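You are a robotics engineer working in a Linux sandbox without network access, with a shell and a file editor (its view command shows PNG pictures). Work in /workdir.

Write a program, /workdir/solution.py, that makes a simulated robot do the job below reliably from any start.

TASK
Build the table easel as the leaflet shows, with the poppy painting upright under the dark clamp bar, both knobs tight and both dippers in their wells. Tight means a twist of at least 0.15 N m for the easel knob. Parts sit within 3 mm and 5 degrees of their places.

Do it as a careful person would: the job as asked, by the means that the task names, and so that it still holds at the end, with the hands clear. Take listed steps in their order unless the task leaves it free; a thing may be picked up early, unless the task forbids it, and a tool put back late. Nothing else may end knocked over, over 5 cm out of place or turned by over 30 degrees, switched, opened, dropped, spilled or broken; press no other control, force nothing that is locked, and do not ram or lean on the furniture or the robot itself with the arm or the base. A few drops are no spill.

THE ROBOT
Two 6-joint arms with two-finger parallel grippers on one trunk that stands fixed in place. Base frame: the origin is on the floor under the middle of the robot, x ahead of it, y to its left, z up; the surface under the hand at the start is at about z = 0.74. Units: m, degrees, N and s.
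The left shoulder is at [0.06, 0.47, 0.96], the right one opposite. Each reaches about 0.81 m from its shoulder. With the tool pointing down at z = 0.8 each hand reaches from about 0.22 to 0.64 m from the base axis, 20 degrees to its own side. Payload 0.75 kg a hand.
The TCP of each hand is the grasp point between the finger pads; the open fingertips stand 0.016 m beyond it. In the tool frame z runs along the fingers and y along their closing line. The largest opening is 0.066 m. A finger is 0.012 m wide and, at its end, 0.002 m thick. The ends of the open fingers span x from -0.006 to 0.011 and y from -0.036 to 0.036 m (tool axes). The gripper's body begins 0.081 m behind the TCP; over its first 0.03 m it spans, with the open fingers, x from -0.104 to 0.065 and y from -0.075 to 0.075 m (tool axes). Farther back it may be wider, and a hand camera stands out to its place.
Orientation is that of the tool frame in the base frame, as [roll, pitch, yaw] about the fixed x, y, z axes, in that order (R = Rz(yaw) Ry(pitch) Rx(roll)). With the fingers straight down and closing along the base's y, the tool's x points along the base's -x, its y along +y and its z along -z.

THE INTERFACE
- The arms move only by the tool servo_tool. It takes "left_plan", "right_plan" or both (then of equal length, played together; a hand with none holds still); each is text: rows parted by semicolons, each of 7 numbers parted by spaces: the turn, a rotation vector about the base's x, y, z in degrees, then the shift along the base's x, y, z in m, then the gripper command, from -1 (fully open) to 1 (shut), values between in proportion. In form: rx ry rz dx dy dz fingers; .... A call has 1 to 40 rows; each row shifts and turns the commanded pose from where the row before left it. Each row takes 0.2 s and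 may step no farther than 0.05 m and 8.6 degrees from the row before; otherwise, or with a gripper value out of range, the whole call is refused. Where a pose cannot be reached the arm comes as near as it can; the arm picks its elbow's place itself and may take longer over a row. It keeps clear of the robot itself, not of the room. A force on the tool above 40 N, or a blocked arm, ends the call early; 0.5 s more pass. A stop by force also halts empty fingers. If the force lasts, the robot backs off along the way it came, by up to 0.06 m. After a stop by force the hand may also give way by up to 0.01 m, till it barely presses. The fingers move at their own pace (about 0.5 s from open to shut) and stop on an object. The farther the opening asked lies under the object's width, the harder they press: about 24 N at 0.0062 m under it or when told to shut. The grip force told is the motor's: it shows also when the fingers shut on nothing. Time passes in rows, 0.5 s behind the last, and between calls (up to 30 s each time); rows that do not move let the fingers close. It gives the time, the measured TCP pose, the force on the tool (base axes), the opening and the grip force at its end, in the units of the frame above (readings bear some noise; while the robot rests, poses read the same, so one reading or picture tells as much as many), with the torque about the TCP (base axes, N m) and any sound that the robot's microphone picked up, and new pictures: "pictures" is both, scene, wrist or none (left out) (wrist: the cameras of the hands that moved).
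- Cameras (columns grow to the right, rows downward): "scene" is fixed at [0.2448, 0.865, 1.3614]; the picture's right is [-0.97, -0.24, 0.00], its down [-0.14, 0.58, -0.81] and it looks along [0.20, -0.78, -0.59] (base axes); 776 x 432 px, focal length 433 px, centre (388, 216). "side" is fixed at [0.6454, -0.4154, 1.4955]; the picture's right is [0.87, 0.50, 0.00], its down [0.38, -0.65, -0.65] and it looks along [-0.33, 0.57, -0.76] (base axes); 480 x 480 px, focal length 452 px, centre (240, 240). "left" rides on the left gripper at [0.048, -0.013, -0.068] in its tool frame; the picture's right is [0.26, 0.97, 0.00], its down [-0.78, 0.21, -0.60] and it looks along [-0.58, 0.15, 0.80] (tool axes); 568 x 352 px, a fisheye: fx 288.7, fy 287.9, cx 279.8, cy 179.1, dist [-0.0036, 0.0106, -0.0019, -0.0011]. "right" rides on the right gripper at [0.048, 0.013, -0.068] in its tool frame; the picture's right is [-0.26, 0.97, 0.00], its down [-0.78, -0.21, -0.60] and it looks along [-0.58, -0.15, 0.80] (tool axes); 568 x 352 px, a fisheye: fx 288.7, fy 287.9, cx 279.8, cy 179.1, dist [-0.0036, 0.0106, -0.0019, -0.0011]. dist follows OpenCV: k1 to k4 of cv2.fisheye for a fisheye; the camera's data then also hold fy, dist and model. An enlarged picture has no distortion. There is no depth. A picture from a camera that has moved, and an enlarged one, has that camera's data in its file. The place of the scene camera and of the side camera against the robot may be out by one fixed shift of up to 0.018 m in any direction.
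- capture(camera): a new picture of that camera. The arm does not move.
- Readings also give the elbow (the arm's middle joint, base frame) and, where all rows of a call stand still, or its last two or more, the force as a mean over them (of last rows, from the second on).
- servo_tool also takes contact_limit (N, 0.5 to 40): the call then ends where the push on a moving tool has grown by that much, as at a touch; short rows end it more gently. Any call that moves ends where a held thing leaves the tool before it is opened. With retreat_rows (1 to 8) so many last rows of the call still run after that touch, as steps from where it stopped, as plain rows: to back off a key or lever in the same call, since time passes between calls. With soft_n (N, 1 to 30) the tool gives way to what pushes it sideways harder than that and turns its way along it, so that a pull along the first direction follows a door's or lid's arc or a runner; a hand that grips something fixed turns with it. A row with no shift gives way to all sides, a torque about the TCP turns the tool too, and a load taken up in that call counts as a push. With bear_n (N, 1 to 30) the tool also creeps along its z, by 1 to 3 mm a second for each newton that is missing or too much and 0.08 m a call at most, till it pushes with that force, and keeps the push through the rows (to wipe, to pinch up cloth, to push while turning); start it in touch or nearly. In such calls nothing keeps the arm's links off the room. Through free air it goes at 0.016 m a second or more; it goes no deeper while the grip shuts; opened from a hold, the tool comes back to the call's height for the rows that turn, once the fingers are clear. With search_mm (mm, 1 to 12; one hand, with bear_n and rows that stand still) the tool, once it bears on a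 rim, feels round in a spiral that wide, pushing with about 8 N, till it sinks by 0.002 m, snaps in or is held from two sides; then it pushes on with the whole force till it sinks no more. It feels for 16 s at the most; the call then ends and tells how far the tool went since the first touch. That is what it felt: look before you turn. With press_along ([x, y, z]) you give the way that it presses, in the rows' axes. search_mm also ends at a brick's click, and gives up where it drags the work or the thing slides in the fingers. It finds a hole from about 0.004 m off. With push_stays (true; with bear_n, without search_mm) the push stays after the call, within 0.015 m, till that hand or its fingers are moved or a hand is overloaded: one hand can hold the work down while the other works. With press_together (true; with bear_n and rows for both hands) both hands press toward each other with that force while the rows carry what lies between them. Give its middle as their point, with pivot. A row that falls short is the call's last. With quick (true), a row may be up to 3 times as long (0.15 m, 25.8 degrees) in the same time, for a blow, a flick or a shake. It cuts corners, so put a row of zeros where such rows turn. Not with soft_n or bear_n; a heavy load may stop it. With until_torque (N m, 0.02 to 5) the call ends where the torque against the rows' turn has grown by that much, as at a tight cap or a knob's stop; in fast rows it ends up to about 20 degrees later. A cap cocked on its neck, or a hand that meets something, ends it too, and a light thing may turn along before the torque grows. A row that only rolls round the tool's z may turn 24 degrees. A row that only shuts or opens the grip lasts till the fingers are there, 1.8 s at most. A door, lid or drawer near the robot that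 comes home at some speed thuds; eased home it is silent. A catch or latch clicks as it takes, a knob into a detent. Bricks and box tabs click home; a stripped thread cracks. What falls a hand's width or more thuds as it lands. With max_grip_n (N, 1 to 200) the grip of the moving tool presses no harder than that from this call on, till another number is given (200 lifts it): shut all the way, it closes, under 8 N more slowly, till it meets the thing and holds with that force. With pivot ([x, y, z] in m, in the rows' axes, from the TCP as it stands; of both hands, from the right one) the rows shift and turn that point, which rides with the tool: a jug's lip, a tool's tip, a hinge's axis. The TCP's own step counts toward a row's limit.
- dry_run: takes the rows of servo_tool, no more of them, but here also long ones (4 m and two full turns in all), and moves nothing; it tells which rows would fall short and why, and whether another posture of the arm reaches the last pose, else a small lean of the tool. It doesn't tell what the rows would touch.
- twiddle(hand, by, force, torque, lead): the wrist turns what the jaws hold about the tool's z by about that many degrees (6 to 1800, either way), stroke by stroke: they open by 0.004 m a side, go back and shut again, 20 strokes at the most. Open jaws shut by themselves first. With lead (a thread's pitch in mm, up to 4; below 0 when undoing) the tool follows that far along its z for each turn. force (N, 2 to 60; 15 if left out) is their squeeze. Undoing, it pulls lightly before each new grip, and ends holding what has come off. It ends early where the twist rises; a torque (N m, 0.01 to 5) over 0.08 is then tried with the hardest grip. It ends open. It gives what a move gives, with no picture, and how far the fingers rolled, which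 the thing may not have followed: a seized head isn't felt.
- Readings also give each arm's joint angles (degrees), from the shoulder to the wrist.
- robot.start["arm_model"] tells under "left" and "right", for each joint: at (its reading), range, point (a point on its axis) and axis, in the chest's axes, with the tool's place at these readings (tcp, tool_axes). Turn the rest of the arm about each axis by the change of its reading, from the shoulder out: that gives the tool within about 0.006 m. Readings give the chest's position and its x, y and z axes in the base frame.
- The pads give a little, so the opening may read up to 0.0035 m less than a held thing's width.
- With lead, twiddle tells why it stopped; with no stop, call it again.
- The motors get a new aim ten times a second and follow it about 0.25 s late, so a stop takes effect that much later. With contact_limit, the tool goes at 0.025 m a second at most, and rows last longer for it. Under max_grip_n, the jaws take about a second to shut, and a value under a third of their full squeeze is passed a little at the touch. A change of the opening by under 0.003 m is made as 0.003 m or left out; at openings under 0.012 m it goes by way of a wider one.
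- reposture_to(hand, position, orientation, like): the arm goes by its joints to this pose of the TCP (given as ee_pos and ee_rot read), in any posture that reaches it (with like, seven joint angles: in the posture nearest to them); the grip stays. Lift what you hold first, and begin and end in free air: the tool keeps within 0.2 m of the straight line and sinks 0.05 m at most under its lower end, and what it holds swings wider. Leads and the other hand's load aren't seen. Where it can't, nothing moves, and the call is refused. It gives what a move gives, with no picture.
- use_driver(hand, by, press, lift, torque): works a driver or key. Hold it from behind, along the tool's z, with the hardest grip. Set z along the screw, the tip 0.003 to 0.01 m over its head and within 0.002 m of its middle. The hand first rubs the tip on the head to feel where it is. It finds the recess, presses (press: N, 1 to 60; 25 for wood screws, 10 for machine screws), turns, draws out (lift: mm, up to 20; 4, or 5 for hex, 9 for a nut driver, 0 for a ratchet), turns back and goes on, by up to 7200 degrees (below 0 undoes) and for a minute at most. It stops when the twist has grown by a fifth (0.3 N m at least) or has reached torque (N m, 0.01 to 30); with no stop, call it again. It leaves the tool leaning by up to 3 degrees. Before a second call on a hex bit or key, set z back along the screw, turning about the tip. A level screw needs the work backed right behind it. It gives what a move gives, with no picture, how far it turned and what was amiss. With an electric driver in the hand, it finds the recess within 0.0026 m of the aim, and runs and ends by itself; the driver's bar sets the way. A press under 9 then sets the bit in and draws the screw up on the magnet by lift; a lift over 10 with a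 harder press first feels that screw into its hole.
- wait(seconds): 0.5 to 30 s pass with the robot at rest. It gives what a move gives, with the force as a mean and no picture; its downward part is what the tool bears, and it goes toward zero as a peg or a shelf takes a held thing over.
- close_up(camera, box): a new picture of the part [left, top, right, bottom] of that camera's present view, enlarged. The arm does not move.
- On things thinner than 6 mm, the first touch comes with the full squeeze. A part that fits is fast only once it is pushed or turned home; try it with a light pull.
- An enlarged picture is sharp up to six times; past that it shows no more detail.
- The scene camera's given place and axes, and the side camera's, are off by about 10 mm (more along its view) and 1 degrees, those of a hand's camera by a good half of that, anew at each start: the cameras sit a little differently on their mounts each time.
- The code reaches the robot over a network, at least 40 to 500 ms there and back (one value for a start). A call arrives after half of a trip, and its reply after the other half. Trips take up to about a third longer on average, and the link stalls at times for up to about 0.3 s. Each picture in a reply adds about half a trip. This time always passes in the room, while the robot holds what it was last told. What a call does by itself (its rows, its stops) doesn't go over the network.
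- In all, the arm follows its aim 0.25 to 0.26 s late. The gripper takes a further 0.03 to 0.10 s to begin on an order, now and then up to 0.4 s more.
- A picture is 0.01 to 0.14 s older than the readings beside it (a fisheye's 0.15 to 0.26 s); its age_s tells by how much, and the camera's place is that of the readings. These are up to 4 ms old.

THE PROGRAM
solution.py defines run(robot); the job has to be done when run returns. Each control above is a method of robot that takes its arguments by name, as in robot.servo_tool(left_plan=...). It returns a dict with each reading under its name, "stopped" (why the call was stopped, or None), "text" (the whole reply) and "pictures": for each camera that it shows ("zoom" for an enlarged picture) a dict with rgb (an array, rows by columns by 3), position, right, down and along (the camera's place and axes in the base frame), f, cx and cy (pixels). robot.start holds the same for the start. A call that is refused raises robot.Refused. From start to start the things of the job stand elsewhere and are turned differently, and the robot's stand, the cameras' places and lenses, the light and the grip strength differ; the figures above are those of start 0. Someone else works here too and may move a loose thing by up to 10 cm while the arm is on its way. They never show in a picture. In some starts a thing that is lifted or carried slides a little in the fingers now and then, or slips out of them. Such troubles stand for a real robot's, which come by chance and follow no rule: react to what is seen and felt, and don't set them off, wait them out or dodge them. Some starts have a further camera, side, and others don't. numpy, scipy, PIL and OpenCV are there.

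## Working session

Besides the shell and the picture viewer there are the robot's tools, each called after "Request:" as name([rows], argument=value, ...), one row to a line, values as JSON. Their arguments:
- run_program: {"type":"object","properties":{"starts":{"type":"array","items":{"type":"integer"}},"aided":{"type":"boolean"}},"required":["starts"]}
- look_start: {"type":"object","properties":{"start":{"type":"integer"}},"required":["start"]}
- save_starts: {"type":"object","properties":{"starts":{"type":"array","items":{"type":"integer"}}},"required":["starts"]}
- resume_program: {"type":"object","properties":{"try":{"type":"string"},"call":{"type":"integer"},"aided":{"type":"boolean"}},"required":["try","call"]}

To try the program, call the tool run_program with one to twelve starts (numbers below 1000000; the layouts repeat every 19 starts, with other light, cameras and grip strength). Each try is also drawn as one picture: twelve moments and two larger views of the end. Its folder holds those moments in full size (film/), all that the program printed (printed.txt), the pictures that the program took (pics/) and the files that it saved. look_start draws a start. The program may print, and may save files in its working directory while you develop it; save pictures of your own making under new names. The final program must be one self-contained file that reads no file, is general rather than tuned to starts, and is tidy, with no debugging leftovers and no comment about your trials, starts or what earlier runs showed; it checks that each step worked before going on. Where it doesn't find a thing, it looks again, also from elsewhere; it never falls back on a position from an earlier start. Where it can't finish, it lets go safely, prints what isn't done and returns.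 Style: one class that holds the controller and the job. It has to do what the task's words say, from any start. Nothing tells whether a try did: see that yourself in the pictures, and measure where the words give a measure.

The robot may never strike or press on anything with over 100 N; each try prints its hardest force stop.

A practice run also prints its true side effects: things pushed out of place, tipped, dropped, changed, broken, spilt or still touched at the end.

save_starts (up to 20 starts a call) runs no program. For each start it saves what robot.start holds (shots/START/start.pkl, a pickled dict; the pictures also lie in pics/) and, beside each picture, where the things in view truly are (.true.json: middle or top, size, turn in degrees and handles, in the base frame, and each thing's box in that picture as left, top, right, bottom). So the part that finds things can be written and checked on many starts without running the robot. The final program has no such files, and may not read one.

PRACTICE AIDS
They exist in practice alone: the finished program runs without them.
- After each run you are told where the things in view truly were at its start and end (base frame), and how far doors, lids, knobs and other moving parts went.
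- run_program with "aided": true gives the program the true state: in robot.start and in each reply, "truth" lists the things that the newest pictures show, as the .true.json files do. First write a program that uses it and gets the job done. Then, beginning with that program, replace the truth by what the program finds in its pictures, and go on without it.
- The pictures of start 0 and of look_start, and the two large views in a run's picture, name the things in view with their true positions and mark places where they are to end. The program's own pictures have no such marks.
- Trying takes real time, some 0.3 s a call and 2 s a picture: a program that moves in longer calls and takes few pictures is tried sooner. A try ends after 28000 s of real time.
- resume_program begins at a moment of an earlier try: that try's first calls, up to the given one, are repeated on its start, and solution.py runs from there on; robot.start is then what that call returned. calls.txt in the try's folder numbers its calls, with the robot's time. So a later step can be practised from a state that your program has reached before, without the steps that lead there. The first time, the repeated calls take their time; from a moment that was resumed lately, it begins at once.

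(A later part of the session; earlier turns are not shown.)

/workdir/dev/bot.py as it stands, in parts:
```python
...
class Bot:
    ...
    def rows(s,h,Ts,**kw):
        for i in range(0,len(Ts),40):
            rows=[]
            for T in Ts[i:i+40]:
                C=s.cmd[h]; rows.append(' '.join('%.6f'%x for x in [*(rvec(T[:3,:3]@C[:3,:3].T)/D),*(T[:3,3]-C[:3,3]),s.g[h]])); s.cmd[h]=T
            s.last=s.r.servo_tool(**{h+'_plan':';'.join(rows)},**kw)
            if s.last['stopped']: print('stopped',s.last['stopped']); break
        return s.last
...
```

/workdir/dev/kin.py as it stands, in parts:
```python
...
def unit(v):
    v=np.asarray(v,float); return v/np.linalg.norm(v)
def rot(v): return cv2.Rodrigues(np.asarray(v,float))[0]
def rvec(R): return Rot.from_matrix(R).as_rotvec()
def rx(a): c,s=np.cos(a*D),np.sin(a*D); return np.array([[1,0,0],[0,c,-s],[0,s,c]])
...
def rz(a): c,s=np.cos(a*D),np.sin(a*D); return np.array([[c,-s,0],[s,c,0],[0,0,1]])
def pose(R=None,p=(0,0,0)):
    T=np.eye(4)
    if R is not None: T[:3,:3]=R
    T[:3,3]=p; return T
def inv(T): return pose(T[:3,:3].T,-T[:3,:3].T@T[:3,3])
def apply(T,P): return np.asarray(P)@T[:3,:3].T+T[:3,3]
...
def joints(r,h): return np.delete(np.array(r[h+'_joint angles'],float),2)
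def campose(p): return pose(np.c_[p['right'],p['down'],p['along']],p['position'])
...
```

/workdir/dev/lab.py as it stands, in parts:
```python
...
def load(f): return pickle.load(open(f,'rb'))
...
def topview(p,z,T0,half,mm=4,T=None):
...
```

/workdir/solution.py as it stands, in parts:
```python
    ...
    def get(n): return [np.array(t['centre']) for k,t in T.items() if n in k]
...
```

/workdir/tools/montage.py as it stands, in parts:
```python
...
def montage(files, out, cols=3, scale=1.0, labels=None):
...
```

View /workdir/view/a.png

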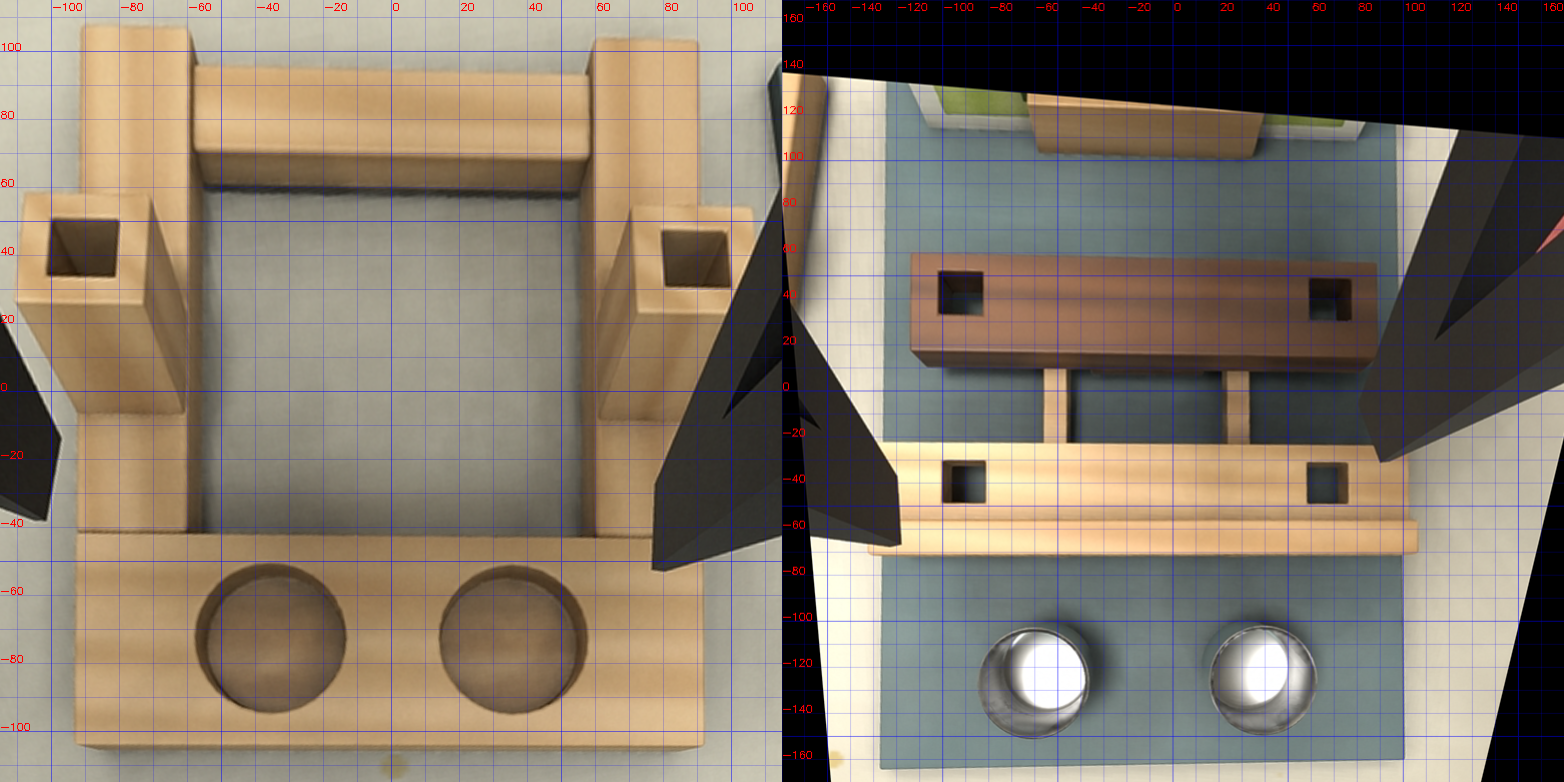

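```bash
cd /workdir && cat > dev/vision.py <<'E'
from types import SimpleNamespace as Record
from scipy.ndimage import gaussian_filter1d
from scipy.spatial import ConvexHull
from kin import *
MM=.001
ANY,WOOD,BOARD,BLACK=range(4)

def planes(points):
    eq=ConvexHull(points).equations
    return eq[np.sort(np.unique(eq.round(5),axis=0,return_index=True)[1])]

def rect(x0,x1,y0,y1,z): return np.array([[x0,y0,z],[x1,y0,z],[x1,y1,z],[x0,y1,z]],float)
def circle(x,y,r,z,n=16):
    a=np.arange(n)*2*np.pi/n
    return np.c_[x+r*np.cos(a),y+r*np.sin(a),np.full(n,z)]

def prism(rings,material=WOOD,bevel=0.,skip=()):
    """Convex solid through the rings (counter-clockwise, bottom to top; mm), with its edges."""
    rings=np.array(rings,float); nxt=np.roll(rings,-1,1); n=rings.shape[1]
    side=np.cross(nxt[:-1]-rings[:-1],rings[1:]-rings[:-1]); side/=np.linalg.norm(side,axis=2,keepdims=True)
    cap=lambda r: unit(np.cross(r[1]-r[0],r[2]-r[1]))
    faces=np.concatenate([[[-cap(rings[0])]*n],side,[[cap(rings[-1])]*n]])
    edges=[(rings[i,k],nxt[i,k],faces[i,k],faces[i+1,k],bevel,material) for i in range(len(rings)) for k in range(n) if (i,k) not in skip]
    edges+=[(rings[i,k],rings[i+1,k],side[i,k-1],side[i,k],bevel,material) for i in range(len(side)) for k in range(n) if k not in skip]
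    return Record(solids=[rings.reshape(-1,3)],edges=edges,tubes=[])
def box(x0,x1,y0,y1,z0,z1,material=WOOD,bevel=0.,skip=()):
    return prism([rect(x0,x1,y0,y1,z0),rect(x0,x1,y0,y1,z1)],material,bevel,skip)
def mouth(ring,material=WOOD):
    up=unit(np.cross(ring[1]-ring[0],ring[2]-ring[1]))
    return Record(solids=[],tubes=[],edges=[(a,b,up,unit(np.cross(up,b-a)),0.,material) for a,b in zip(ring,np.roll(ring,-1,0))])
def hoop(x,y,r,z,up,inward,material=WOOD,n=24):
    a=np.arange(n)*2*np.pi/n; out=np.c_[np.cos(a),np.sin(a),0*a]; t=np.c_[-np.sin(a),np.cos(a),0*a]*.01
    return Record(solids=[],tubes=[],edges=[(p-d,p+d,np.array([0,0,up]),-o if inward else o,0.,material) for p,d,o in zip(out*r+[x,y,z],t,out)])
def tube(r,z0,z1,material,ends=True):
    parts=[Record(solids=[np.r_[circle(0,0,r-.2,z0,8),circle(0,0,r-.2,z1,8)]],edges=[],tubes=[(r,z0,z1,material)])]
    return join(parts+([hoop(0,0,r,z0,-1,False,material),hoop(0,0,r,z1,1,False,material)] if ends else []))
def bulk(points): return Record(solids=[np.array(points,float)],edges=[],tubes=[])
def join(parts): return Record(**{k:sum((getattr(p,k) for p in parts),[]) for k in('solids','edges','tubes')})
def moved(part,T):
    R=T[:3,:3]
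    return Record(solids=[apply(T,s) for s in part.solids],tubes=[],edges=[(apply(T,a),apply(T,b),R@m,R@n,r,k) for a,b,m,n,r,k in part.edges])
def shape(parts,step=4.,counts=None):
    s=join(parts); rows=[]; cs=[]
    for i,(a,b,m,n,r,k) in enumerate(s.edges):
        L=np.linalg.norm(b-a); c=counts[i] if counts else int(np.clip(np.sqrt(L*10)/step*1.3,1,24)); cs.append(c)
        for t in (np.arange(c)+.75)/(c+.5): rows.append(np.r_[(a+(b-a)*t)*MM,(b-a)/L,m,n,r*MM,k])
    return Record(samples=np.array(rows).reshape(-1,14),tubes=s.tubes,corners=[p*MM for p in s.solids],solids=[planes(p*MM) for p in s.solids],counts=cs)

def node(name,T,parent=None,shape=None): return Record(name=name,T=np.array(T),parent=parent,shape=shape)
def world(n): return n.T if n.parent is None else world(n.parent)@n.T
def chain(n): return [] if n is None else [n]+chain(n.parent)
def twist(x): return pose(rot(x[:3]),x[3:])
def play(turn=0,shift=0,pivot=(0,0,0)):
    """Columns: the twists (one standard deviation each; degrees, mm) by which a pose may be off."""
    w=np.diag(np.broadcast_to(turn,3)*D); v=np.diag(np.broadcast_to(shift,3)*MM)
    L=np.r_[np.c_[w,np.cross(pivot,w)],np.c_[0*v,v]].T
    return L[:,np.abs(L).sum(0)>0]

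def view(picture,eye,white=(0,0)):
    g=np.log(picture['rgb'].astype(np.float32)+20)
    f=np.dstack([g.mean(2),g[...,0]-g[...,2]-white[0],g[...,0]-g[...,1]-white[1]]).astype(np.float32)
    return Record(lens=picture,eye=eye,features=f,size=f.shape[1::-1])
def lens(p,Q):
    if p.get('model')=='fisheye':
        r=np.hypot(Q[...,0],Q[...,1])+1e-12; t=np.arctan2(r,Q[...,2]); k=p['dist']
        s=t*(1+k[0]*t**2+k[1]*t**4+k[2]*t**6+k[3]*t**8)/r
        return np.stack([p['cx']+p['f']*s*Q[...,0],p['cy']+p['fy']*s*Q[...,1]],-1)
    return np.array([p['cx'],p['cy']])+p['f']*Q[...,:2]/np.maximum(Q[...,2:],1e-6)

def hidden(P,eye,bodies):
    out=np.zeros(len(P),bool)
    for b in bodies:
        T=inv(world(b)); p=apply(T,P); e=apply(T,eye)
        for eq in b.shape.solids:
            a=p@eq[:,:3].T+eq[:,3]; c=eq[:,:3]@e+eq[:,3]
            t=a/np.where(np.abs(a-c)<1e-12,1e-12,a-c)
            enter=np.where(a>0,np.where(c>0,2,t),0).max(1); leave=np.where((a<=0)&(c>0),t,1).min(1)
            out|=enter<leave
    return out

def outline(body,v,blockers):
    """The body's edge points that the view shows: place, tangent, outward normal (world), kind."""
    T=world(body); C=world(v.eye); e=apply(inv(T),C[:3,3]); S=body.shape.samples
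    P,t,m,n,r=S[:,:3],S[:,3:6],S[:,6:9],S[:,9:12],S[:,12:13]
    ray=e-P; ray/=np.linalg.norm(ray,axis=1,keepdims=True)
    a,b=(m*ray).sum(1),(n*ray).sum(1); hi,lo=np.maximum(a,b),np.minimum(a,b)
    out=np.cross(t,ray); out/=np.linalg.norm(out,axis=1,keepdims=True)+1e-9; out*=np.where((out*(m+n)).sum(1)<0,-1,1)[:,None]
    mid=(m+n)/np.linalg.norm(m+n,axis=1,keepdims=True); rim=lo<=0
    keep=(hi>.02)&(rim|(lo>.12))&(np.abs((t*ray).sum(1))<.97); ids=np.flatnonzero(keep)
    Q=P+r*(np.where(rim[:,None],out,mid)-m-n)
    Q,lift,t,out,rim,kind=Q[keep],(P+.4*MM*mid)[keep],t[keep],out[keep],rim[keep],S[keep,13]
    for radius,z0,z1,material in body.shape.tubes:
        d=np.hypot(e[0],e[1])
        if d>max(2*radius*MM,.2*abs(e[2])):
            for a in np.arctan2(e[1],e[0])+np.array([1,-1])*np.arccos(radius*MM/d):
                o=np.array([np.cos(a),np.sin(a),0]); p=(o*radius+np.outer(np.linspace(z0+1,z1-1,6),[0,0,1]))*MM
                Q,lift,t,out=np.r_[Q,p],np.r_[lift,p+.4*MM*o],np.r_[t,[[0,0,1]]*6],np.r_[out,[o]*6]
                rim,kind,ids=np.r_[rim,[True]*6],np.r_[kind,[material]*6],np.r_[ids,[-1]*6]
    Qc=apply(inv(C)@T,Q); uv=lens(v.lens,Qc)
    keep=(Qc[:,2]>.01)&np.all((uv>4)&(uv<np.array(v.size)-4),1)
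    keep[keep]=~hidden(apply(T,lift[keep]),C[:3,3],blockers)
    R=T[:3,:3]
    return Record(P=apply(T,Q[keep]),t=t[keep]@R.T,out=out[keep]@R.T,rim=rim[keep],kind=kind[keep].astype(int),ids=ids[keep])

def ramp(x,a,b): return np.clip((x-a)/(b-a),0,1)
def materials(f):
    l,c=f[...,0],f[...,1]
    return np.stack([np.ones_like(l),ramp(c,.06,.22),ramp(c,0,-.08),ramp(l,5,4.5)*ramp(c,.25,.12)])

def edge_hits(v,o,reach,K=5):
    """Searches the picture across each edge point; gives offsets (px) and strengths of the edges found."""
    C=world(v.eye); Q=apply(inv(C),o.P); R=C[:3,:3]; uv=lens(v.lens,Q); n=len(Q)
    G=np.stack([(lens(v.lens,Q+1e-5*R[k])-uv)/1e-5 for k in range(3)],2)
    t=np.einsum('nij,nj->ni',G,o.t); t/=np.linalg.norm(t,axis=1,keepdims=True)
    m=t[:,::-1]*[1,-1]; g=np.einsum('ni,nij->nj',m,G); flip=np.where((g*o.out).sum(1)<0,-1,1)[:,None]
    m,g=m*flip,g*flip; scale=np.linalg.norm(g,axis=1)
    half=int(np.clip(reach*np.median(scale),4,110))+4; s=np.arange(-half,half+1)
    xy=(uv[:,None]+s[None,:,None]*m[:,None]-.5).astype(np.float32); t=t[:,None].astype(np.float32)
    f=sum(cv2.remap(v.features,xy+k*t,None,cv2.INTER_LINEAR,borderMode=cv2.BORDER_REPLICATE) for k in(-2.5,-1.2,0,1.2,2.5))/5
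    d=gaussian_filter1d(f,.9,axis=1,order=1,mode='nearest')
    e=np.sqrt(d[...,0]**2+2*d[...,1]**2+2*d[...,2]**2)
    like=materials(f)[o.kind,np.arange(n)]
    inner,outer=like[:,:-6],like[:,6:]
    inner=np.maximum(inner,like[:,1:-5]); fits=np.where(o.rim[:,None],inner,np.minimum(inner,np.maximum(outer,like[:,5:-1])))
    a,b,c=e[:,2:-4],e[:,3:-3],e[:,4:-2]
    strength=np.where((b>a)&(b>=c),b*b/(b*b+.03**2)*(.1+.9*fits),0)
    best=np.argsort(-strength*np.exp(-.5*(s[3:-3]/half)**2),axis=1)[:,:K]; pick=lambda x: np.take_along_axis(x,best,1)
    a,b,c=pick(a),pick(b),pick(c)
    return Record(uv=uv,m=m,g=g,scale=scale,offset=s[3:-3][best]+.5*(a-c)/np.minimum(a-2*b+c,-1e-9)*(pick(strength)>0),strength=pick(strength))

def fit(views,bodies,free,blockers,reach=6*MM,starts=1,rng=np.random.default_rng(0)):
    """Moves the free nodes (node, play) till the bodies' edges lie on those of the views."""
    ends=np.cumsum([0]+[L.shape[1] for _,L in free]); z=np.zeros(ends[-1]); home=[n.T.copy() for n,_ in free]
    for stage,(span,fine) in enumerate([(reach,max(reach/8,.6*MM)),(max(reach/3,2.5*MM),.4*MM),(1.5*MM,.25*MM),(1.2*MM,.25*MM)]):
        groups=[]
        for v in views:
            for b in bodies:
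                o=outline(b,v,blockers)
                if len(o.P)<4: continue
                h=edge_hits(v,o,span); J=np.zeros((len(o.P),len(z)))
                for (n,L),i,j in zip(free,ends,ends[1:]):
                    sign=any(n is c for c in chain(b))-any(n is c for c in chain(v.eye))
                    if sign:
                        T=world(n); g=h.g@T[:3,:3]
                        J[:,i:j]=sign*np.c_[np.cross(apply(inv(T),o.P),g),g]@L
                groups.append(Record(view=v,body=b,o=o,J=J,**vars(h)))
        if not groups: return Record(groups=[],z=z,cov=np.eye(len(z)),score=0)
        J,offset,strength,scale=(np.concatenate([getattr(g,k) for g in groups]) for k in('J','offset','strength','scale'))
        noise=(.6*MM*scale)**2+1
        dz=np.zeros((starts if stage==0 else 1,len(z))); dz[1:]=rng.normal(size=dz[1:].shape)
        for sigma in np.geomspace(span/(3 if len(dz)==1 else 5),fine,10):
            px=np.maximum(sigma*scale,.8)[:,None]
            r=offset-(dz@J.T)[...,None]; w=strength*np.exp(-.5*(r/px)**2); total=w.sum(2)+.15
            W=w.sum(2)/total/noise; pull=(w*r).sum(2)/total/noise
            H=(J.T*W[:,None])@J+np.eye(len(z))
            dz+=np.linalg.solve(H,(pull@J-z-dz)[...,None])[...,0]
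        score=np.log(total/.15).sum(1)-((z+dz)**2).sum(1); k=np.argmax(score); z=z+dz[k]
        for (n,L),T,i,j in zip(free,home,ends,ends[1:]): n.T=T@twist(L@z[i:j])
    for g,hit,res,wt in zip(groups,*(np.split(x,np.cumsum([len(g.J) for g in groups])[:-1]) for x in(w[k].max(1),(w[k]*r[k]).sum(1)/(w[k].sum(1)+1e-9),W[k]))):
        g.hit,g.res,g.wt=hit,res,wt
    return Record(groups=groups,z=z,cov=np.linalg.inv(H[k]),score=score[k])

def match(result,body=None,v=None):
    hit=np.concatenate([[]]+[g.hit for g in result.groups if (body is None or g.body is body) and (v is None or g.view is v)])
    return (hit>.2).sum(),(hit>.2).mean() if len(hit) else 0.
E
cat > dev/shapes_p.py <<'E'
from vision import *
P0=dict(bev=1.,bh=18,py=-42,rin=59,r0=71,r1=95,rh=18,wx=36,wy=-73,wr=22,sx=75,sw=15.5,sd=15.5,sy=15.5,sz=63,lean=12,hole=8.5,bw=91,bl=105,bl2=105,rout=91,
 pl=240,pc0=2,ph0=4,pc1=3,ph1=6,sr=3,sl=20,
 hx=75,hr=4,
 lf=-31,lb=15,lt=14,lw=10,lh=22,lhole=8.5,lx=75,
 cf=-28,cb=12,ct=20,chole=8.5,cx=75,clx=25,clw=8,clh=7,
 bt=9,Rx=40,Rw=5,Ry0=-75,Ry1=70,Rh=25,Hx=50,Hy0=120,Hy1=150,Hh=39,Lx0=-60,Lx1=60,Ly=55,Lw=5,
 kr=14,kh=17,k0=0,dr=21.3,db=20,dh=40)
def build(p,counts={}):
    g=Record(**p); S={}
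    sock=lambda x: pose(rx(-g.lean),[x,g.sy,g.sz])
    parts=[box(-g.bw,g.bw,-g.bl,g.py,0,g.bh,bevel=0,skip=[(0,0),(0,1),(0,2),(0,3)][:0]),box(-g.rin,g.rin,g.r0,g.r1,0,g.rh,bevel=g.bev,skip=[(0,1),(0,3),(1,1),(1,3),0,1,2,3])]
    for s in(-1,1):
        parts+=[box(*sorted([s*g.rin,s*g.rout]),g.py,g.bl2,0,g.bh,bevel=g.bev,skip=[(0,0),(1,0),0,1]),hoop(s*g.wx,g.wy,g.wr,g.bh,1,True),
           moved(join([box(-g.sw,g.sw,-g.sd,g.sd,-50,0,bevel=g.bev),mouth(rect(-g.hole,g.hole,-g.hole,g.hole,0))]),sock(s*g.sx))]
    S['base']=parts
    sq=lambda h,z: rect(-h,h,-h,h,z)
    S['post']=[prism([sq(8-g.pc0,0),sq(8,g.ph0),sq(8,g.pl-g.ph1),sq(8-g.pc1,g.pl)]),tube(g.sr,g.pl+1,g.pl+g.sl-3,ANY,False)]
    S['head']=[box(-92,92,-12,12,0,14,bevel=g.bev)]+[hoop(s*g.hx,0,g.hr,14,1,True,n=12) for s in(-1,1)]
    S['ledge']=[box(-110,110,g.lf,g.lb,0,g.lt,bevel=g.bev,skip=[(1,0)]),box(-110,110,g.lf,g.lf+g.lw,g.lt,g.lh,bevel=g.bev,skip=[(0,0),(0,1),(0,2),(0,3)])]+[mouth(sq(g.lhole,g.lt)+[s*g.lx,0,0]) for s in(-1,1)]
    S['clamp']=[box(-95,95,g.cf,g.cb,0,g.ct,bevel=g.bev),box(-g.clx,g.clx,g.cf,g.cf+g.clw,-g.clh,0,bevel=g.bev,skip=[(1,0),(1,1),(1,2),(1,3)])]+[mouth(sq(g.chole,g.ct)+[s*g.cx,0,0]) for s in(-1,1)]
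    slab=box(-120,120,-160,160,0,g.bt,BOARD,g.bev)
    under=[(0,0),(0,1),(0,2),(0,3)]
    S['boardR']=[slab,box(-g.Hx,g.Hx,g.Hy0,g.Hy1,g.bt,g.Hh,bevel=g.bev,skip=under)]+[box(s*g.Rx-g.Rw,s*g.Rx+g.Rw,g.Ry0,g.Ry1,g.bt,g.Rh,bevel=g.bev,skip=under) for s in(-1,1)]
    S['boardL']=[slab]+[box(g.Lx0,g.Lx1,s*g.Ly-g.Lw,s*g.Ly+g.Lw,g.bt,g.Rh,bevel=g.bev,skip=under) for s in(-1,1)]
    S['knob']=[tube(g.kr,g.k0,g.kh,BLACK)]
    S['dipper']=[tube(g.db,0,g.dh-2,ANY,False),hoop(0,0,g.dr,g.dh,1,False,ANY),hoop(0,0,g.db,0,-1,False,ANY)]
    S['painting']=[box(-100,100,-2,2,0,150,ANY)]
    return {k:shape(v,counts=counts.get(k)) for k,v in S.items()}
E
cat >> dev/lab.py <<'E'
def draw(res,v,scale=1.):
    im=cv2.cvtColor(v.lens['rgb'],cv2.COLOR_RGB2BGR); im=cv2.resize(im,None,fx=scale,fy=scale,interpolation=cv2.INTER_CUBIC)
    for g in res.groups:
        if g.view is v:
            for u,h in zip(g.uv,g.hit):
                cv2.circle(im,tuple(int(x) for x in (u*scale-.5)*16),18,(0,200,0) if h>.2 else (0,0,255),-1,cv2.LINE_AA,4)
    return im
E
cat > dev/geo.py <<'E'
import glob,time
from lab import *
from shapes_p import *
sys.path.insert(0,'/workdir/tools'); from montage import montage
S=build(P0)
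def flat(x,y,yaw,z=.74): return pose(rz(yaw),[x,y,z])
B={}
def add(n,s,T): B[n]=node(n,T,None,S[s]); B[n].kind=s
add('base','base',flat(.45,.095,-92)); add('boardR','boardR',flat(.408,-.162,-85)); add('boardL','boardL',flat(.397,.361,-85))
add('post1','post',flat(.389,.451,-85,.773)@pose(rx(-90))@pose(None,[0,0,-.12])); add('post2','post',flat(.394,.401,-85,.773)@pose(rx(-90))@pose(None,[0,0,-.12]))
add('head','head',flat(.399,.342,5,.765)); add('ledge','ledge',flat(.366,-.165,-85,.765)@pose(None,[0,.008,0])); add('clamp','clamp',flat(.444,-.159,-85,.765)@pose(None,[0,.008,0]))
add('knob1','knob',flat(.41,.272,0,.749)); add('knob2','knob',flat(.519,.3,0,.749)); add('dip1','dipper',flat(.289,-.127,0,.749)); add('dip2','dipper',flat(.297,-.217,0,.749)); add('painting','painting',flat(.542,-.15,-85,.749))
eyes=[];V=[]
for f in sorted(glob.glob('/workdir/runs/005_start11/*.pkl'))[4:]:
    p=load(f)
    if 'full' in f: eyes.append(node(f[-20:],campose(p))); eyes[-1].read=campose(p); eyes[-1].state=p['state']; eyes[-1].cam=p['cam']
    V.append(view(p,eyes[-1],(.12,.03))); V[-1].name=f.split('/')[-1][:-4]
bodies=list(B.values())
if __name__=='__main__':
  ims=[]
  for e in eyes:
    vs=[v for v in V if v.eye is e][:2]; t=time.time()
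    r=fit(vs[:1],bodies,[(e,play(3,4))],bodies,30*MM,40)
    r=fit(vs,bodies,[(e,play(3,4))],bodies,6*MM)
    E=inv(e.read)@e.T; print(e.name,match(r),np.round(rvec(E[:3,:3])/D,1),np.round(E[:3,3]*1000,1),time.time()-t)
    ims.append(draw(r,vs[1]))
  pickle.dump([e.T for e in eyes],open('/workdir/dev/eyes.pkl','wb'))
  montage(ims,'/workdir/view/a.png',3,.9)
E
cd dev && OMP_NUM_THREADS=1 python3 geo.py
```

```text
11/005_left_full.pkl (np.int64(862), np.float64(0.5879945429740792)) [-0.2  2.8  0.5] [-1.   4.2 -3.7] 0.34679341316223145
11/010_left_full.pkl (np.int64(654), np.float64(0.4973384030418251)) [ 2.3  1.2 -0. ] [ 4.2  4.6 -8. ] 0.32312917709350586
11/015_left_full.pkl (np.int64(695), np.float64(0.5069292487235595)) [0.4 1.4 1.2] [ 3.4 -0.3 -5.2] 0.33396339416503906
11/020_left_full.pkl (np.int64(529), np.float64(0.46938775510204084)) [1.  2.5 0.5] [ 0.1  3.1 -8.2] 0.29471850395202637
11/026_left_full.pkl (np.int64(955), np.float64(0.47113961519486924)) [ 2.   1.7 -0.6] [-4.5  2.1 -7.6] 0.37905359268188477
1/032_right_full.pkl (np.int64(588), np.float64(0.5485074626865671)) [-1.3 -2.8 -0.6] [ 2.5 -2.1 14.2] 0.3000655174255371
1/039_right_full.pkl (np.int64(1001), np.float64(0.5055555555555555)) [ 1.7 -2.4 -0.9] [-6.1 -6.9 12.9] 0.39283275604248047
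1/046_right_full.pkl (np.int64(444), np.float64(0.2857142857142857)) [0.9 3.5 1. ] [-22.3 -10.4  -0. ] 0.3594999313354492
1/053_right_full.pkl (np.int64(945), np.float64(0.5723803755299818)) [-0.4 -0.7 -2. ] [-0.5 -3.2 10.5] 0.3601229190826416
```

View /workdir/view/a.png

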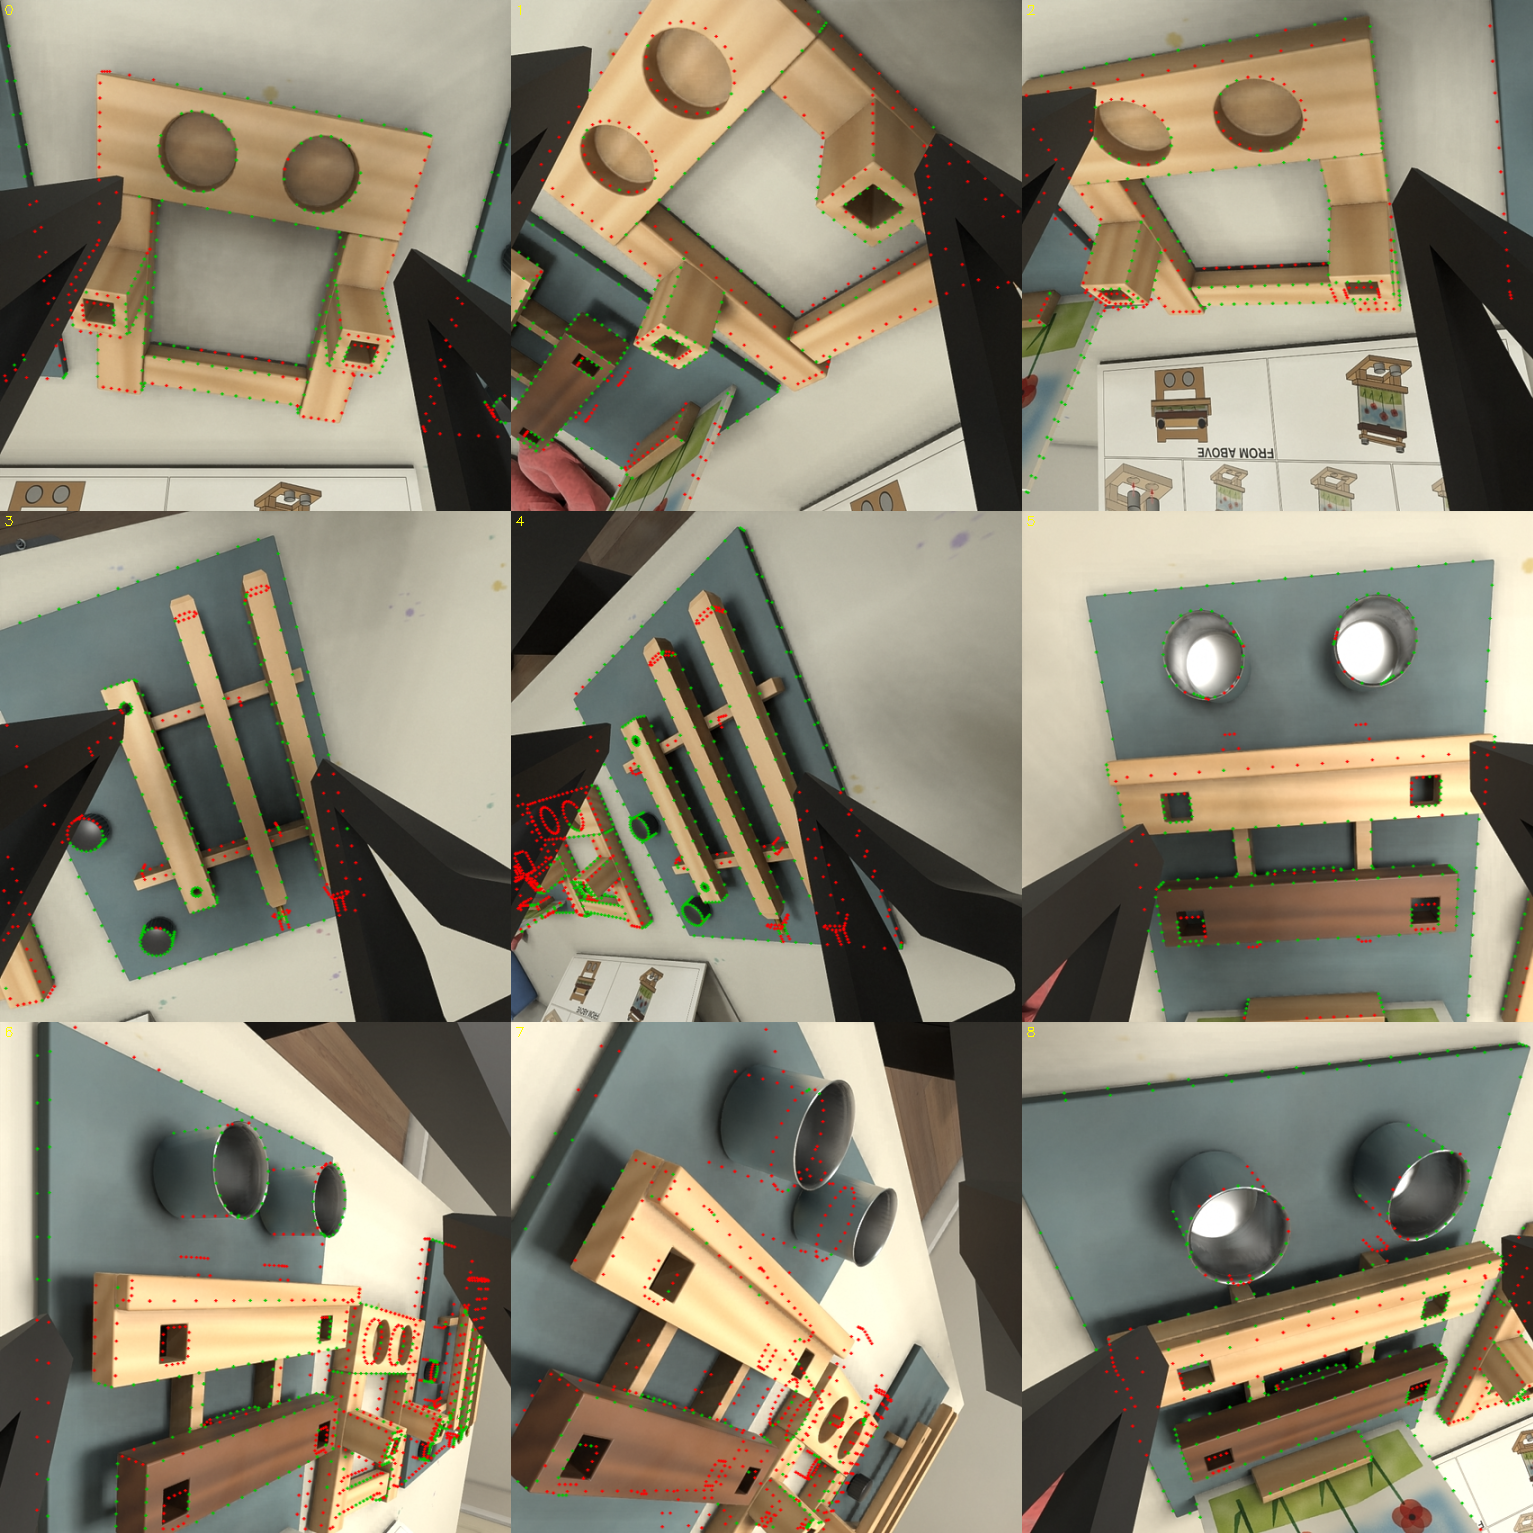

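```bash
cd /workdir/dev && cat > shapefit.py <<'E'
from vision import *
def shapefit(V,bodies,free,build,P,keys,sched,blockers=None,sd=4.):
    P=dict(P); P00=dict(P); S=build(P); counts={k:s.counts for k,s in S.items()}
    for span,fine in sched:
        S=build(P,counts)
        for b in bodies: b.shape=S[b.kind]
        dS=[]
        for k in keys:
            Q=dict(P); Q[k]+=.05; S2=build(Q,counts); dS.append({n:(S2[n].samples[:,:3]-S[n].samples[:,:3])/.05*sd for n in S})
        ends=np.cumsum([0]+[L.shape[1] for _,L in free]); nz=ends[-1]+len(keys); G=[]
        for v in V:
            for b in bodies:
                o=outline(b,v,blockers(v) if blockers else bodies)
                if len(o.P)<4: continue
                h=edge_hits(v,o,span); J=np.zeros((len(o.P),nz))
                for (n,L),i,j in zip(free,ends,ends[1:]):
                    sign=any(n is c for c in chain(b))-any(n is c for c in chain(v.eye))
                    if sign:
                        T=world(n); g=h.g@T[:3,:3]; J[:,i:j]=sign*np.c_[np.cross(apply(inv(T),o.P),g),g]@L
                g=h.g@world(b)[:3,:3]
                for i,d in enumerate(dS):
                    if len(d[b.kind]): J[:,ends[-1]+i]=(d[b.kind][o.ids]*g).sum(1)*(o.ids>=0)
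                G.append(Record(view=v,body=b,o=o,J=J,**vars(h)))
        J,offset,strength,scale=(np.concatenate([getattr(g,k) for g in G]) for k in('J','offset','strength','scale'))
        noise=(.3*MM*scale)**2+1; dz=np.zeros(nz)
        for sigma in np.geomspace(span/3,fine,10):
            px=np.maximum(sigma*scale,.8)[:,None]
            r=offset-(J@dz)[:,None]; w=strength*np.exp(-.5*(r/px)**2); total=w.sum(1)+.15
            W=w.sum(1)/total/noise; pull=(w*r).sum(1)/total/noise
            H=(J.T*W)@J+np.eye(nz); dz+=np.linalg.solve(H,pull@J-dz)
        for (n,L),i,j in zip(free,ends,ends[1:]): n.T=n.T@twist(L@dz[i:j])
        for k,d in zip(keys,dz[ends[-1]:]): P[k]+=d*sd
        for g,hit in zip(G,np.split(w.max(1),np.cumsum([len(g.J) for g in G])[:-1])): g.hit=hit
    sig=np.sqrt(np.diag(np.linalg.inv(H)))[ends[-1]:]*sd
    print((w.max(1)>.2).mean(),' '.join('%s=%.2f(%.2f)'%(k,P[k],s) for k,s in zip(keys,sig)))
    return P,Record(groups=G)
E
cat > geo2.py <<'E'
from geo import *
from shapefit import *
for e,T in zip(eyes,pickle.load(open('eyes.pkl','rb'))): e.T=T
eyes[7].T=eyes[7].read@inv(eyes[6].read)@eyes[6].T
P=dict(P0,pl=260,Lx0=-85,Lx1=50,Ly=65,lw=13,Ry0=-68,Ry1=62,Rx=37,bh=20,rh=20,sy=16,sz=63)
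for n in('post1','post2'): B[n].T=B[n].T@pose(None,[0,0,-.01])
fixed=['bw','bl','lh','lt','lb','cb','hx','dh','db','kr','bev','Hy1','sr','sl']
keys=[k for k in P if k not in fixed]
free=[(e,play(1,3)) for e in eyes]+[(b,play([.3,1,.3],[1.5,.2,2]) if 'post' in b.name else play([.01,.01,1],[2,2,.01 if b.name in('base','boardL','boardR') else .3])) for b in bodies]
V2=[v for v in V if v.eye is not eyes[7]]
P,r=shapefit(V2,bodies,free,build,P,keys,[(8*MM,1*MM),(6*MM,.7*MM),(4*MM,.5*MM),(3*MM,.4*MM)])
fit([v for v in V if v.eye is eyes[7]][:1],bodies,[(eyes[7],play(2,4))],bodies,20*MM,60)
keys+=['lt','lh','lb','cb','hx','dh','kr','bev','bw']
P,r=shapefit(V,bodies,free,build,P,keys,[(4*MM,.5*MM),(3*MM,.4*MM),(2*MM,.25*MM),(1.5*MM,.2*MM),(1.5*MM,.2*MM)])
pickle.dump((P,[e.T for e in eyes],{n:b.T for n,b in B.items()}),open('geo2.pkl','wb'))
for b in bodies: print(b.name,np.round(apply(inv(B['boardL' if b.T[1,3]>.2 else 'boardR'].T),b.T[:3,3])*1000,1))
montage([draw(r,v) for v in V if v.name[:3] in('011','012','021','027','028','041','048','054','043')],'/workdir/view/a.png',3,.9)
E
export OMP_NUM_THREADS=1; time python3 geo2.py
```

```text
0.726418570375829 bh=20.20(0.06) py=-44.12(0.08) rin=59.05(0.04) r0=71.94(0.12) r1=98.12(0.19) rh=15.39(0.13) wx=35.03(0.05) wy=-74.14(0.07) wr=21.62(0.03) sx=75.11(0.04) sw=15.61(0.03) sd=15.59(0.04) sy=12.57(0.08) sz=61.32(0.07) lean=9.73(0.10) hole=8.13(0.04) bl2=104.61(0.12) rout=91.01(0.06) pl=256.86(2.83) pc0=2.08(0.15) ph0=4.10(0.14) pc1=10.08(4.00) ph1=15.70(2.83) hr=3.77(0.07) lf=-30.69(0.07) lw=13.72(0.07) lhole=8.69(0.04) lx=74.92(0.06) cf=-23.94(0.06) ct=19.56(0.08) chole=8.74(0.04) cx=74.97(0.06) clx=24.82(0.14) clw=8.00(4.00) clh=1.53(0.18) bt=7.05(0.08) Rx=39.99(0.05) Rw=5.18(0.05) Ry0=-64.98(0.14) Ry1=59.66(0.23) Rh=23.47(0.10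) Hx=50.11(0.08) Hy0=122.60(0.13) Hh=36.90(0.13) Lx0=-79.75(0.29) Lx1=49.20(0.18) Ly=59.85(0.08) Lw=5.28(0.06) kh=15.14(0.23) k0=0.51(0.24) dr=21.03(0.03)
0.7582423435419441 bh=20.06(0.06) py=-44.23(0.07) rin=58.97(0.05) r0=71.59(0.12) r1=97.80(0.18) rh=15.34(0.13) wx=34.98(0.05) wy=-74.17(0.07) wr=21.56(0.03) sx=74.98(0.04) sw=15.57(0.03) sd=15.57(0.03) sy=12.39(0.08) sz=61.15(0.07) lean=9.65(0.10) hole=8.10(0.04) bl2=104.48(0.11) rout=90.94(0.06) pl=255.30(2.49) pc0=2.12(0.15) ph0=4.12(0.14) pc1=10.51(2.20) ph1=17.24(2.49) hr=3.75(0.07) lf=-30.07(0.06) lw=13.82(0.07) lhole=8.68(0.03) lx=74.95(0.06) cf=-23.99(0.05) ct=19.65(0.07) chole=8.74(0.03) cx=75.03(0.05) clx=24.75(0.18) clw=8.00(4.00) clh=1.60(0.18) bt=6.82(0.07) Rx=39.98(0.05) Rw=5.20(0.05) Ry0=-65.28(0.13) Ry1=59.34(0.32) Rh=23.24(0.09) Hx=50.14(0.08) Hy0=122.67(0.11) Hh=36.72(0.11) Lx0=-79.15(0.29) Lx1=48.99(0.20) Ly=59.79(0.08) Lw=5.30(0.06) kh=14.96(0.23) k0=-0.49(0.24) dr=21.03(0.03) lt=13.88(0.09) lh=21.68(0.11) lb=16.22(0.06) cb=16.27(0.06) hx=74.66(0.10) dh=39.27(0.09) kr=13.72(0.04) bev=1.00(4.00) bw=90.84(0.07)
base [-2.518e+02  6.500e+01  1.000e-01]
boardR [0. 0. 0.]
boardL [0. 0. 0.]
post1 [ -90.  -129.9   31.5]
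post2 [ -40.2 -129.9   31.5]
head [19.8 -0.1 23.2]
ledge [  0.  -34.9  23.2]
clamp [-0.1 40.1 23.3]
knob1 [90.   5.1  9.1]
knob2 [ 71.9 115.9   9. ]
dip1 [ -44.9 -114.8    8.5]
dip2 [  44.8 -114.8    8.4]
painting [  0.2 135.2   6.9]
real	0m27.443s
user	0m27.006s
sys	0m0.403s
```

View /workdir/view/a.png

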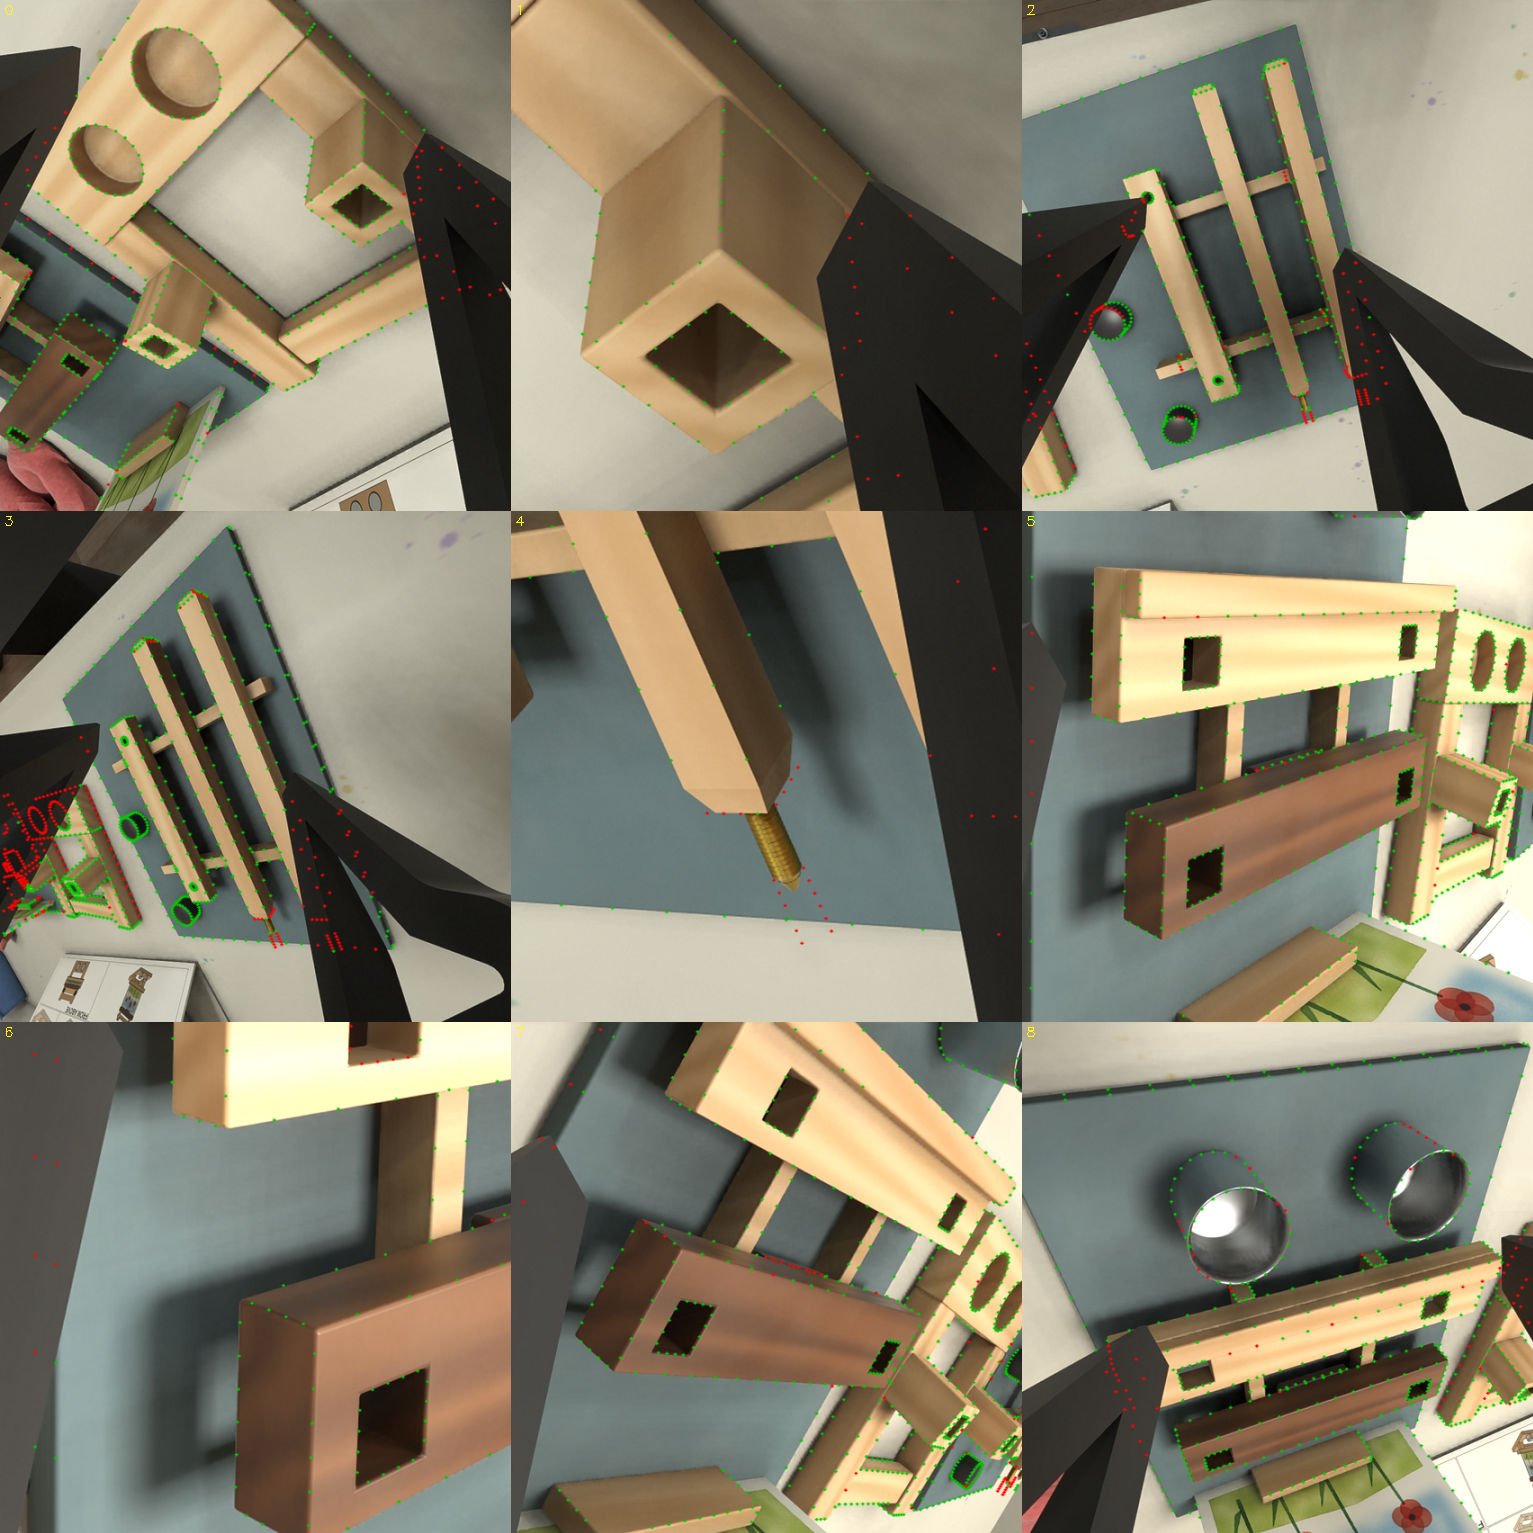

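```bash
cd /workdir/dev && cat > geo3.py <<'E'
from geo import *
from shapefit import *
P,Te,Tb=pickle.load(open('geo2.pkl','rb'))
for e,T in zip(eyes,Te): e.T=T
for n,b in B.items(): b.T=Tb[n]
P.update(pl=243,ph1=5,pc1=3,sl=17,sr=2.5,Lx0=-105,Lx1=45,clh=7,k0=3,kh=18,clw=8)
for n in('knob1','knob2'): B[n].T[2,3]=.7469
keys=[k for k in P if k not in ['bl','db','bev','Hy1','sr','sl','clw']]
free=[(e,play(1,3)) for e in eyes]+[(b,play([.3,1,.3],[1.5,.2,2]) if 'post' in b.name else play([.01,.01,1],[2,2,.01 if b.name in('base','boardL','boardR','knob1','knob2') else .3])) for b in bodies]
P,r=shapefit(V,bodies,free,build,P,['Lx0','Lx1','pl','ph1','pc1','clh','k0','kh'],[(8*MM,.5*MM),(4*MM,.4*MM)])
P,r=shapefit(V,bodies,free,build,P,keys,[(2*MM,.25*MM),(1.5*MM,.2*MM),(1.5*MM,.2*MM)])
pickle.dump((P,[e.T for e in eyes],{n:b.T for n,b in B.items()}),open('geo3.pkl','wb'))
g=lambda n:[v for v in V if v.name[:3]==n][0]
v=g('028'); a=topview(v.lens,0,B['post2'].T@pose(rx(90),[0,0,.25]),.02,12,v.eye.T)
v=g('022'); b=topview(v.lens,0,B['post2'].T@pose(rx(90),[0,0,.25]),.02,12,v.eye.T)
v=g('055'); c=topview(v.lens,0,B['clamp'].T@pose(rx(90),[0,-.024,0]),.04,6,v.eye.T)
montage([a,b,c]+[draw(r,g(n)) for n in('031','027','044')],'/workdir/view/a.png',3,.9)
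for e in eyes:
    E=inv(e.read)@e.T; print(e.cam,joints(e.state,e.cam),np.round(rvec(e.T[:3,:3]@e.read[:3,:3].T)/D,1),np.round((e.T-e.read)[:3,3]*1000,1))
E
export OMP_NUM_THREADS=1; time python3 geo3.py
```

```text
0.7764184771145328 Lx0=-110.15(0.22) Lx1=45.39(0.23) pl=239.79(0.25) ph1=7.10(0.24) pc1=2.60(0.20) clh=1.50(0.16) k0=1.70(0.09) kh=17.08(0.07)
0.7625085856184287 bh=20.03(0.06) py=-44.23(0.07) rin=58.97(0.05) r0=71.62(0.12) r1=97.85(0.18) rh=15.31(0.13) wx=34.98(0.05) wy=-74.17(0.07) wr=21.56(0.03) sx=74.98(0.04) sw=15.57(0.03) sd=15.57(0.03) sy=12.38(0.08) sz=61.13(0.07) lean=9.63(0.10) hole=8.11(0.04) bw=90.85(0.07) bl2=104.51(0.11) rout=90.94(0.06) pl=239.81(0.28) pc0=2.13(0.15) ph0=4.13(0.14) pc1=2.61(0.21) ph1=7.07(0.24) hx=74.65(0.10) hr=3.74(0.07) lf=-30.08(0.06) lb=16.22(0.06) lt=13.88(0.09) lw=13.84(0.07) lh=21.69(0.11) lhole=8.67(0.03) lx=74.94(0.06) cf=-23.99(0.05) cb=16.27(0.06) ct=19.66(0.07) chole=8.74(0.03) cx=75.03(0.05) clx=24.78(0.17) clh=1.69(0.18) bt=6.81(0.07) Rx=39.98(0.05) Rw=5.20(0.05) Ry0=-65.28(0.13) Ry1=59.36(0.32) Rh=23.24(0.09) Hx=50.14(0.08) Hy0=122.70(0.11) Hh=36.71(0.11) Lx0=-110.16(0.22) Lx1=47.71(0.25) Ly=59.78(0.07) Lw=5.29(0.06) kr=13.75(0.04) kh=17.04(0.09) k0=1.70(0.11) dr=21.04(0.03) dh=39.27(0.09)
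left [46.5 28.6 73.  10.4 82.  37.1] [ 2.7 -0.4  0.8] [-0.3 -0.5  2.7]
left [ 28.6  25.2  88.   17.3  75.2 -44.8] [2.5 0.3 0.5] [0.4 4.  4.8]
left [ 49.7   4.8 119.4   3.1  39.7  16. ] [1.9 0.  0.4] [-1.9  3.8  2.3]
left [ 14.7  13.9 104.    0.8  85.7 -13.4] [2.7 0.3 0.3] [ 1.3 -0.8  6.8]
left [-15.6  17.4 107.   18.8  86.2 -65.1] [ 1.8  1.9 -0. ] [0.5 2.2 5.8]
right [39.4 25.8 74.7 14.  95.6 22.4] [-2.5 -1.7 -0.1] [  0.    1.7 -16.4]
right [ -2.   26.3 104.2  42.1  92.7 -54. ] [-3.5  0.4  1.5] [ -4.1   9.8 -11. ]
right [  0.4  31.7  92.2  33.8  94.7 -73.9] [-3.7 -0.2  1. ] [-3.7  9.5 -9.8]
right [ 40.6 -14.2 141.2  26.6  32.8   3.3] [-1.7 -1.1  0.6] [  5.1   3.8 -12.3]
real	0m13.233s
user	0m12.805s
sys	0m0.366s
```

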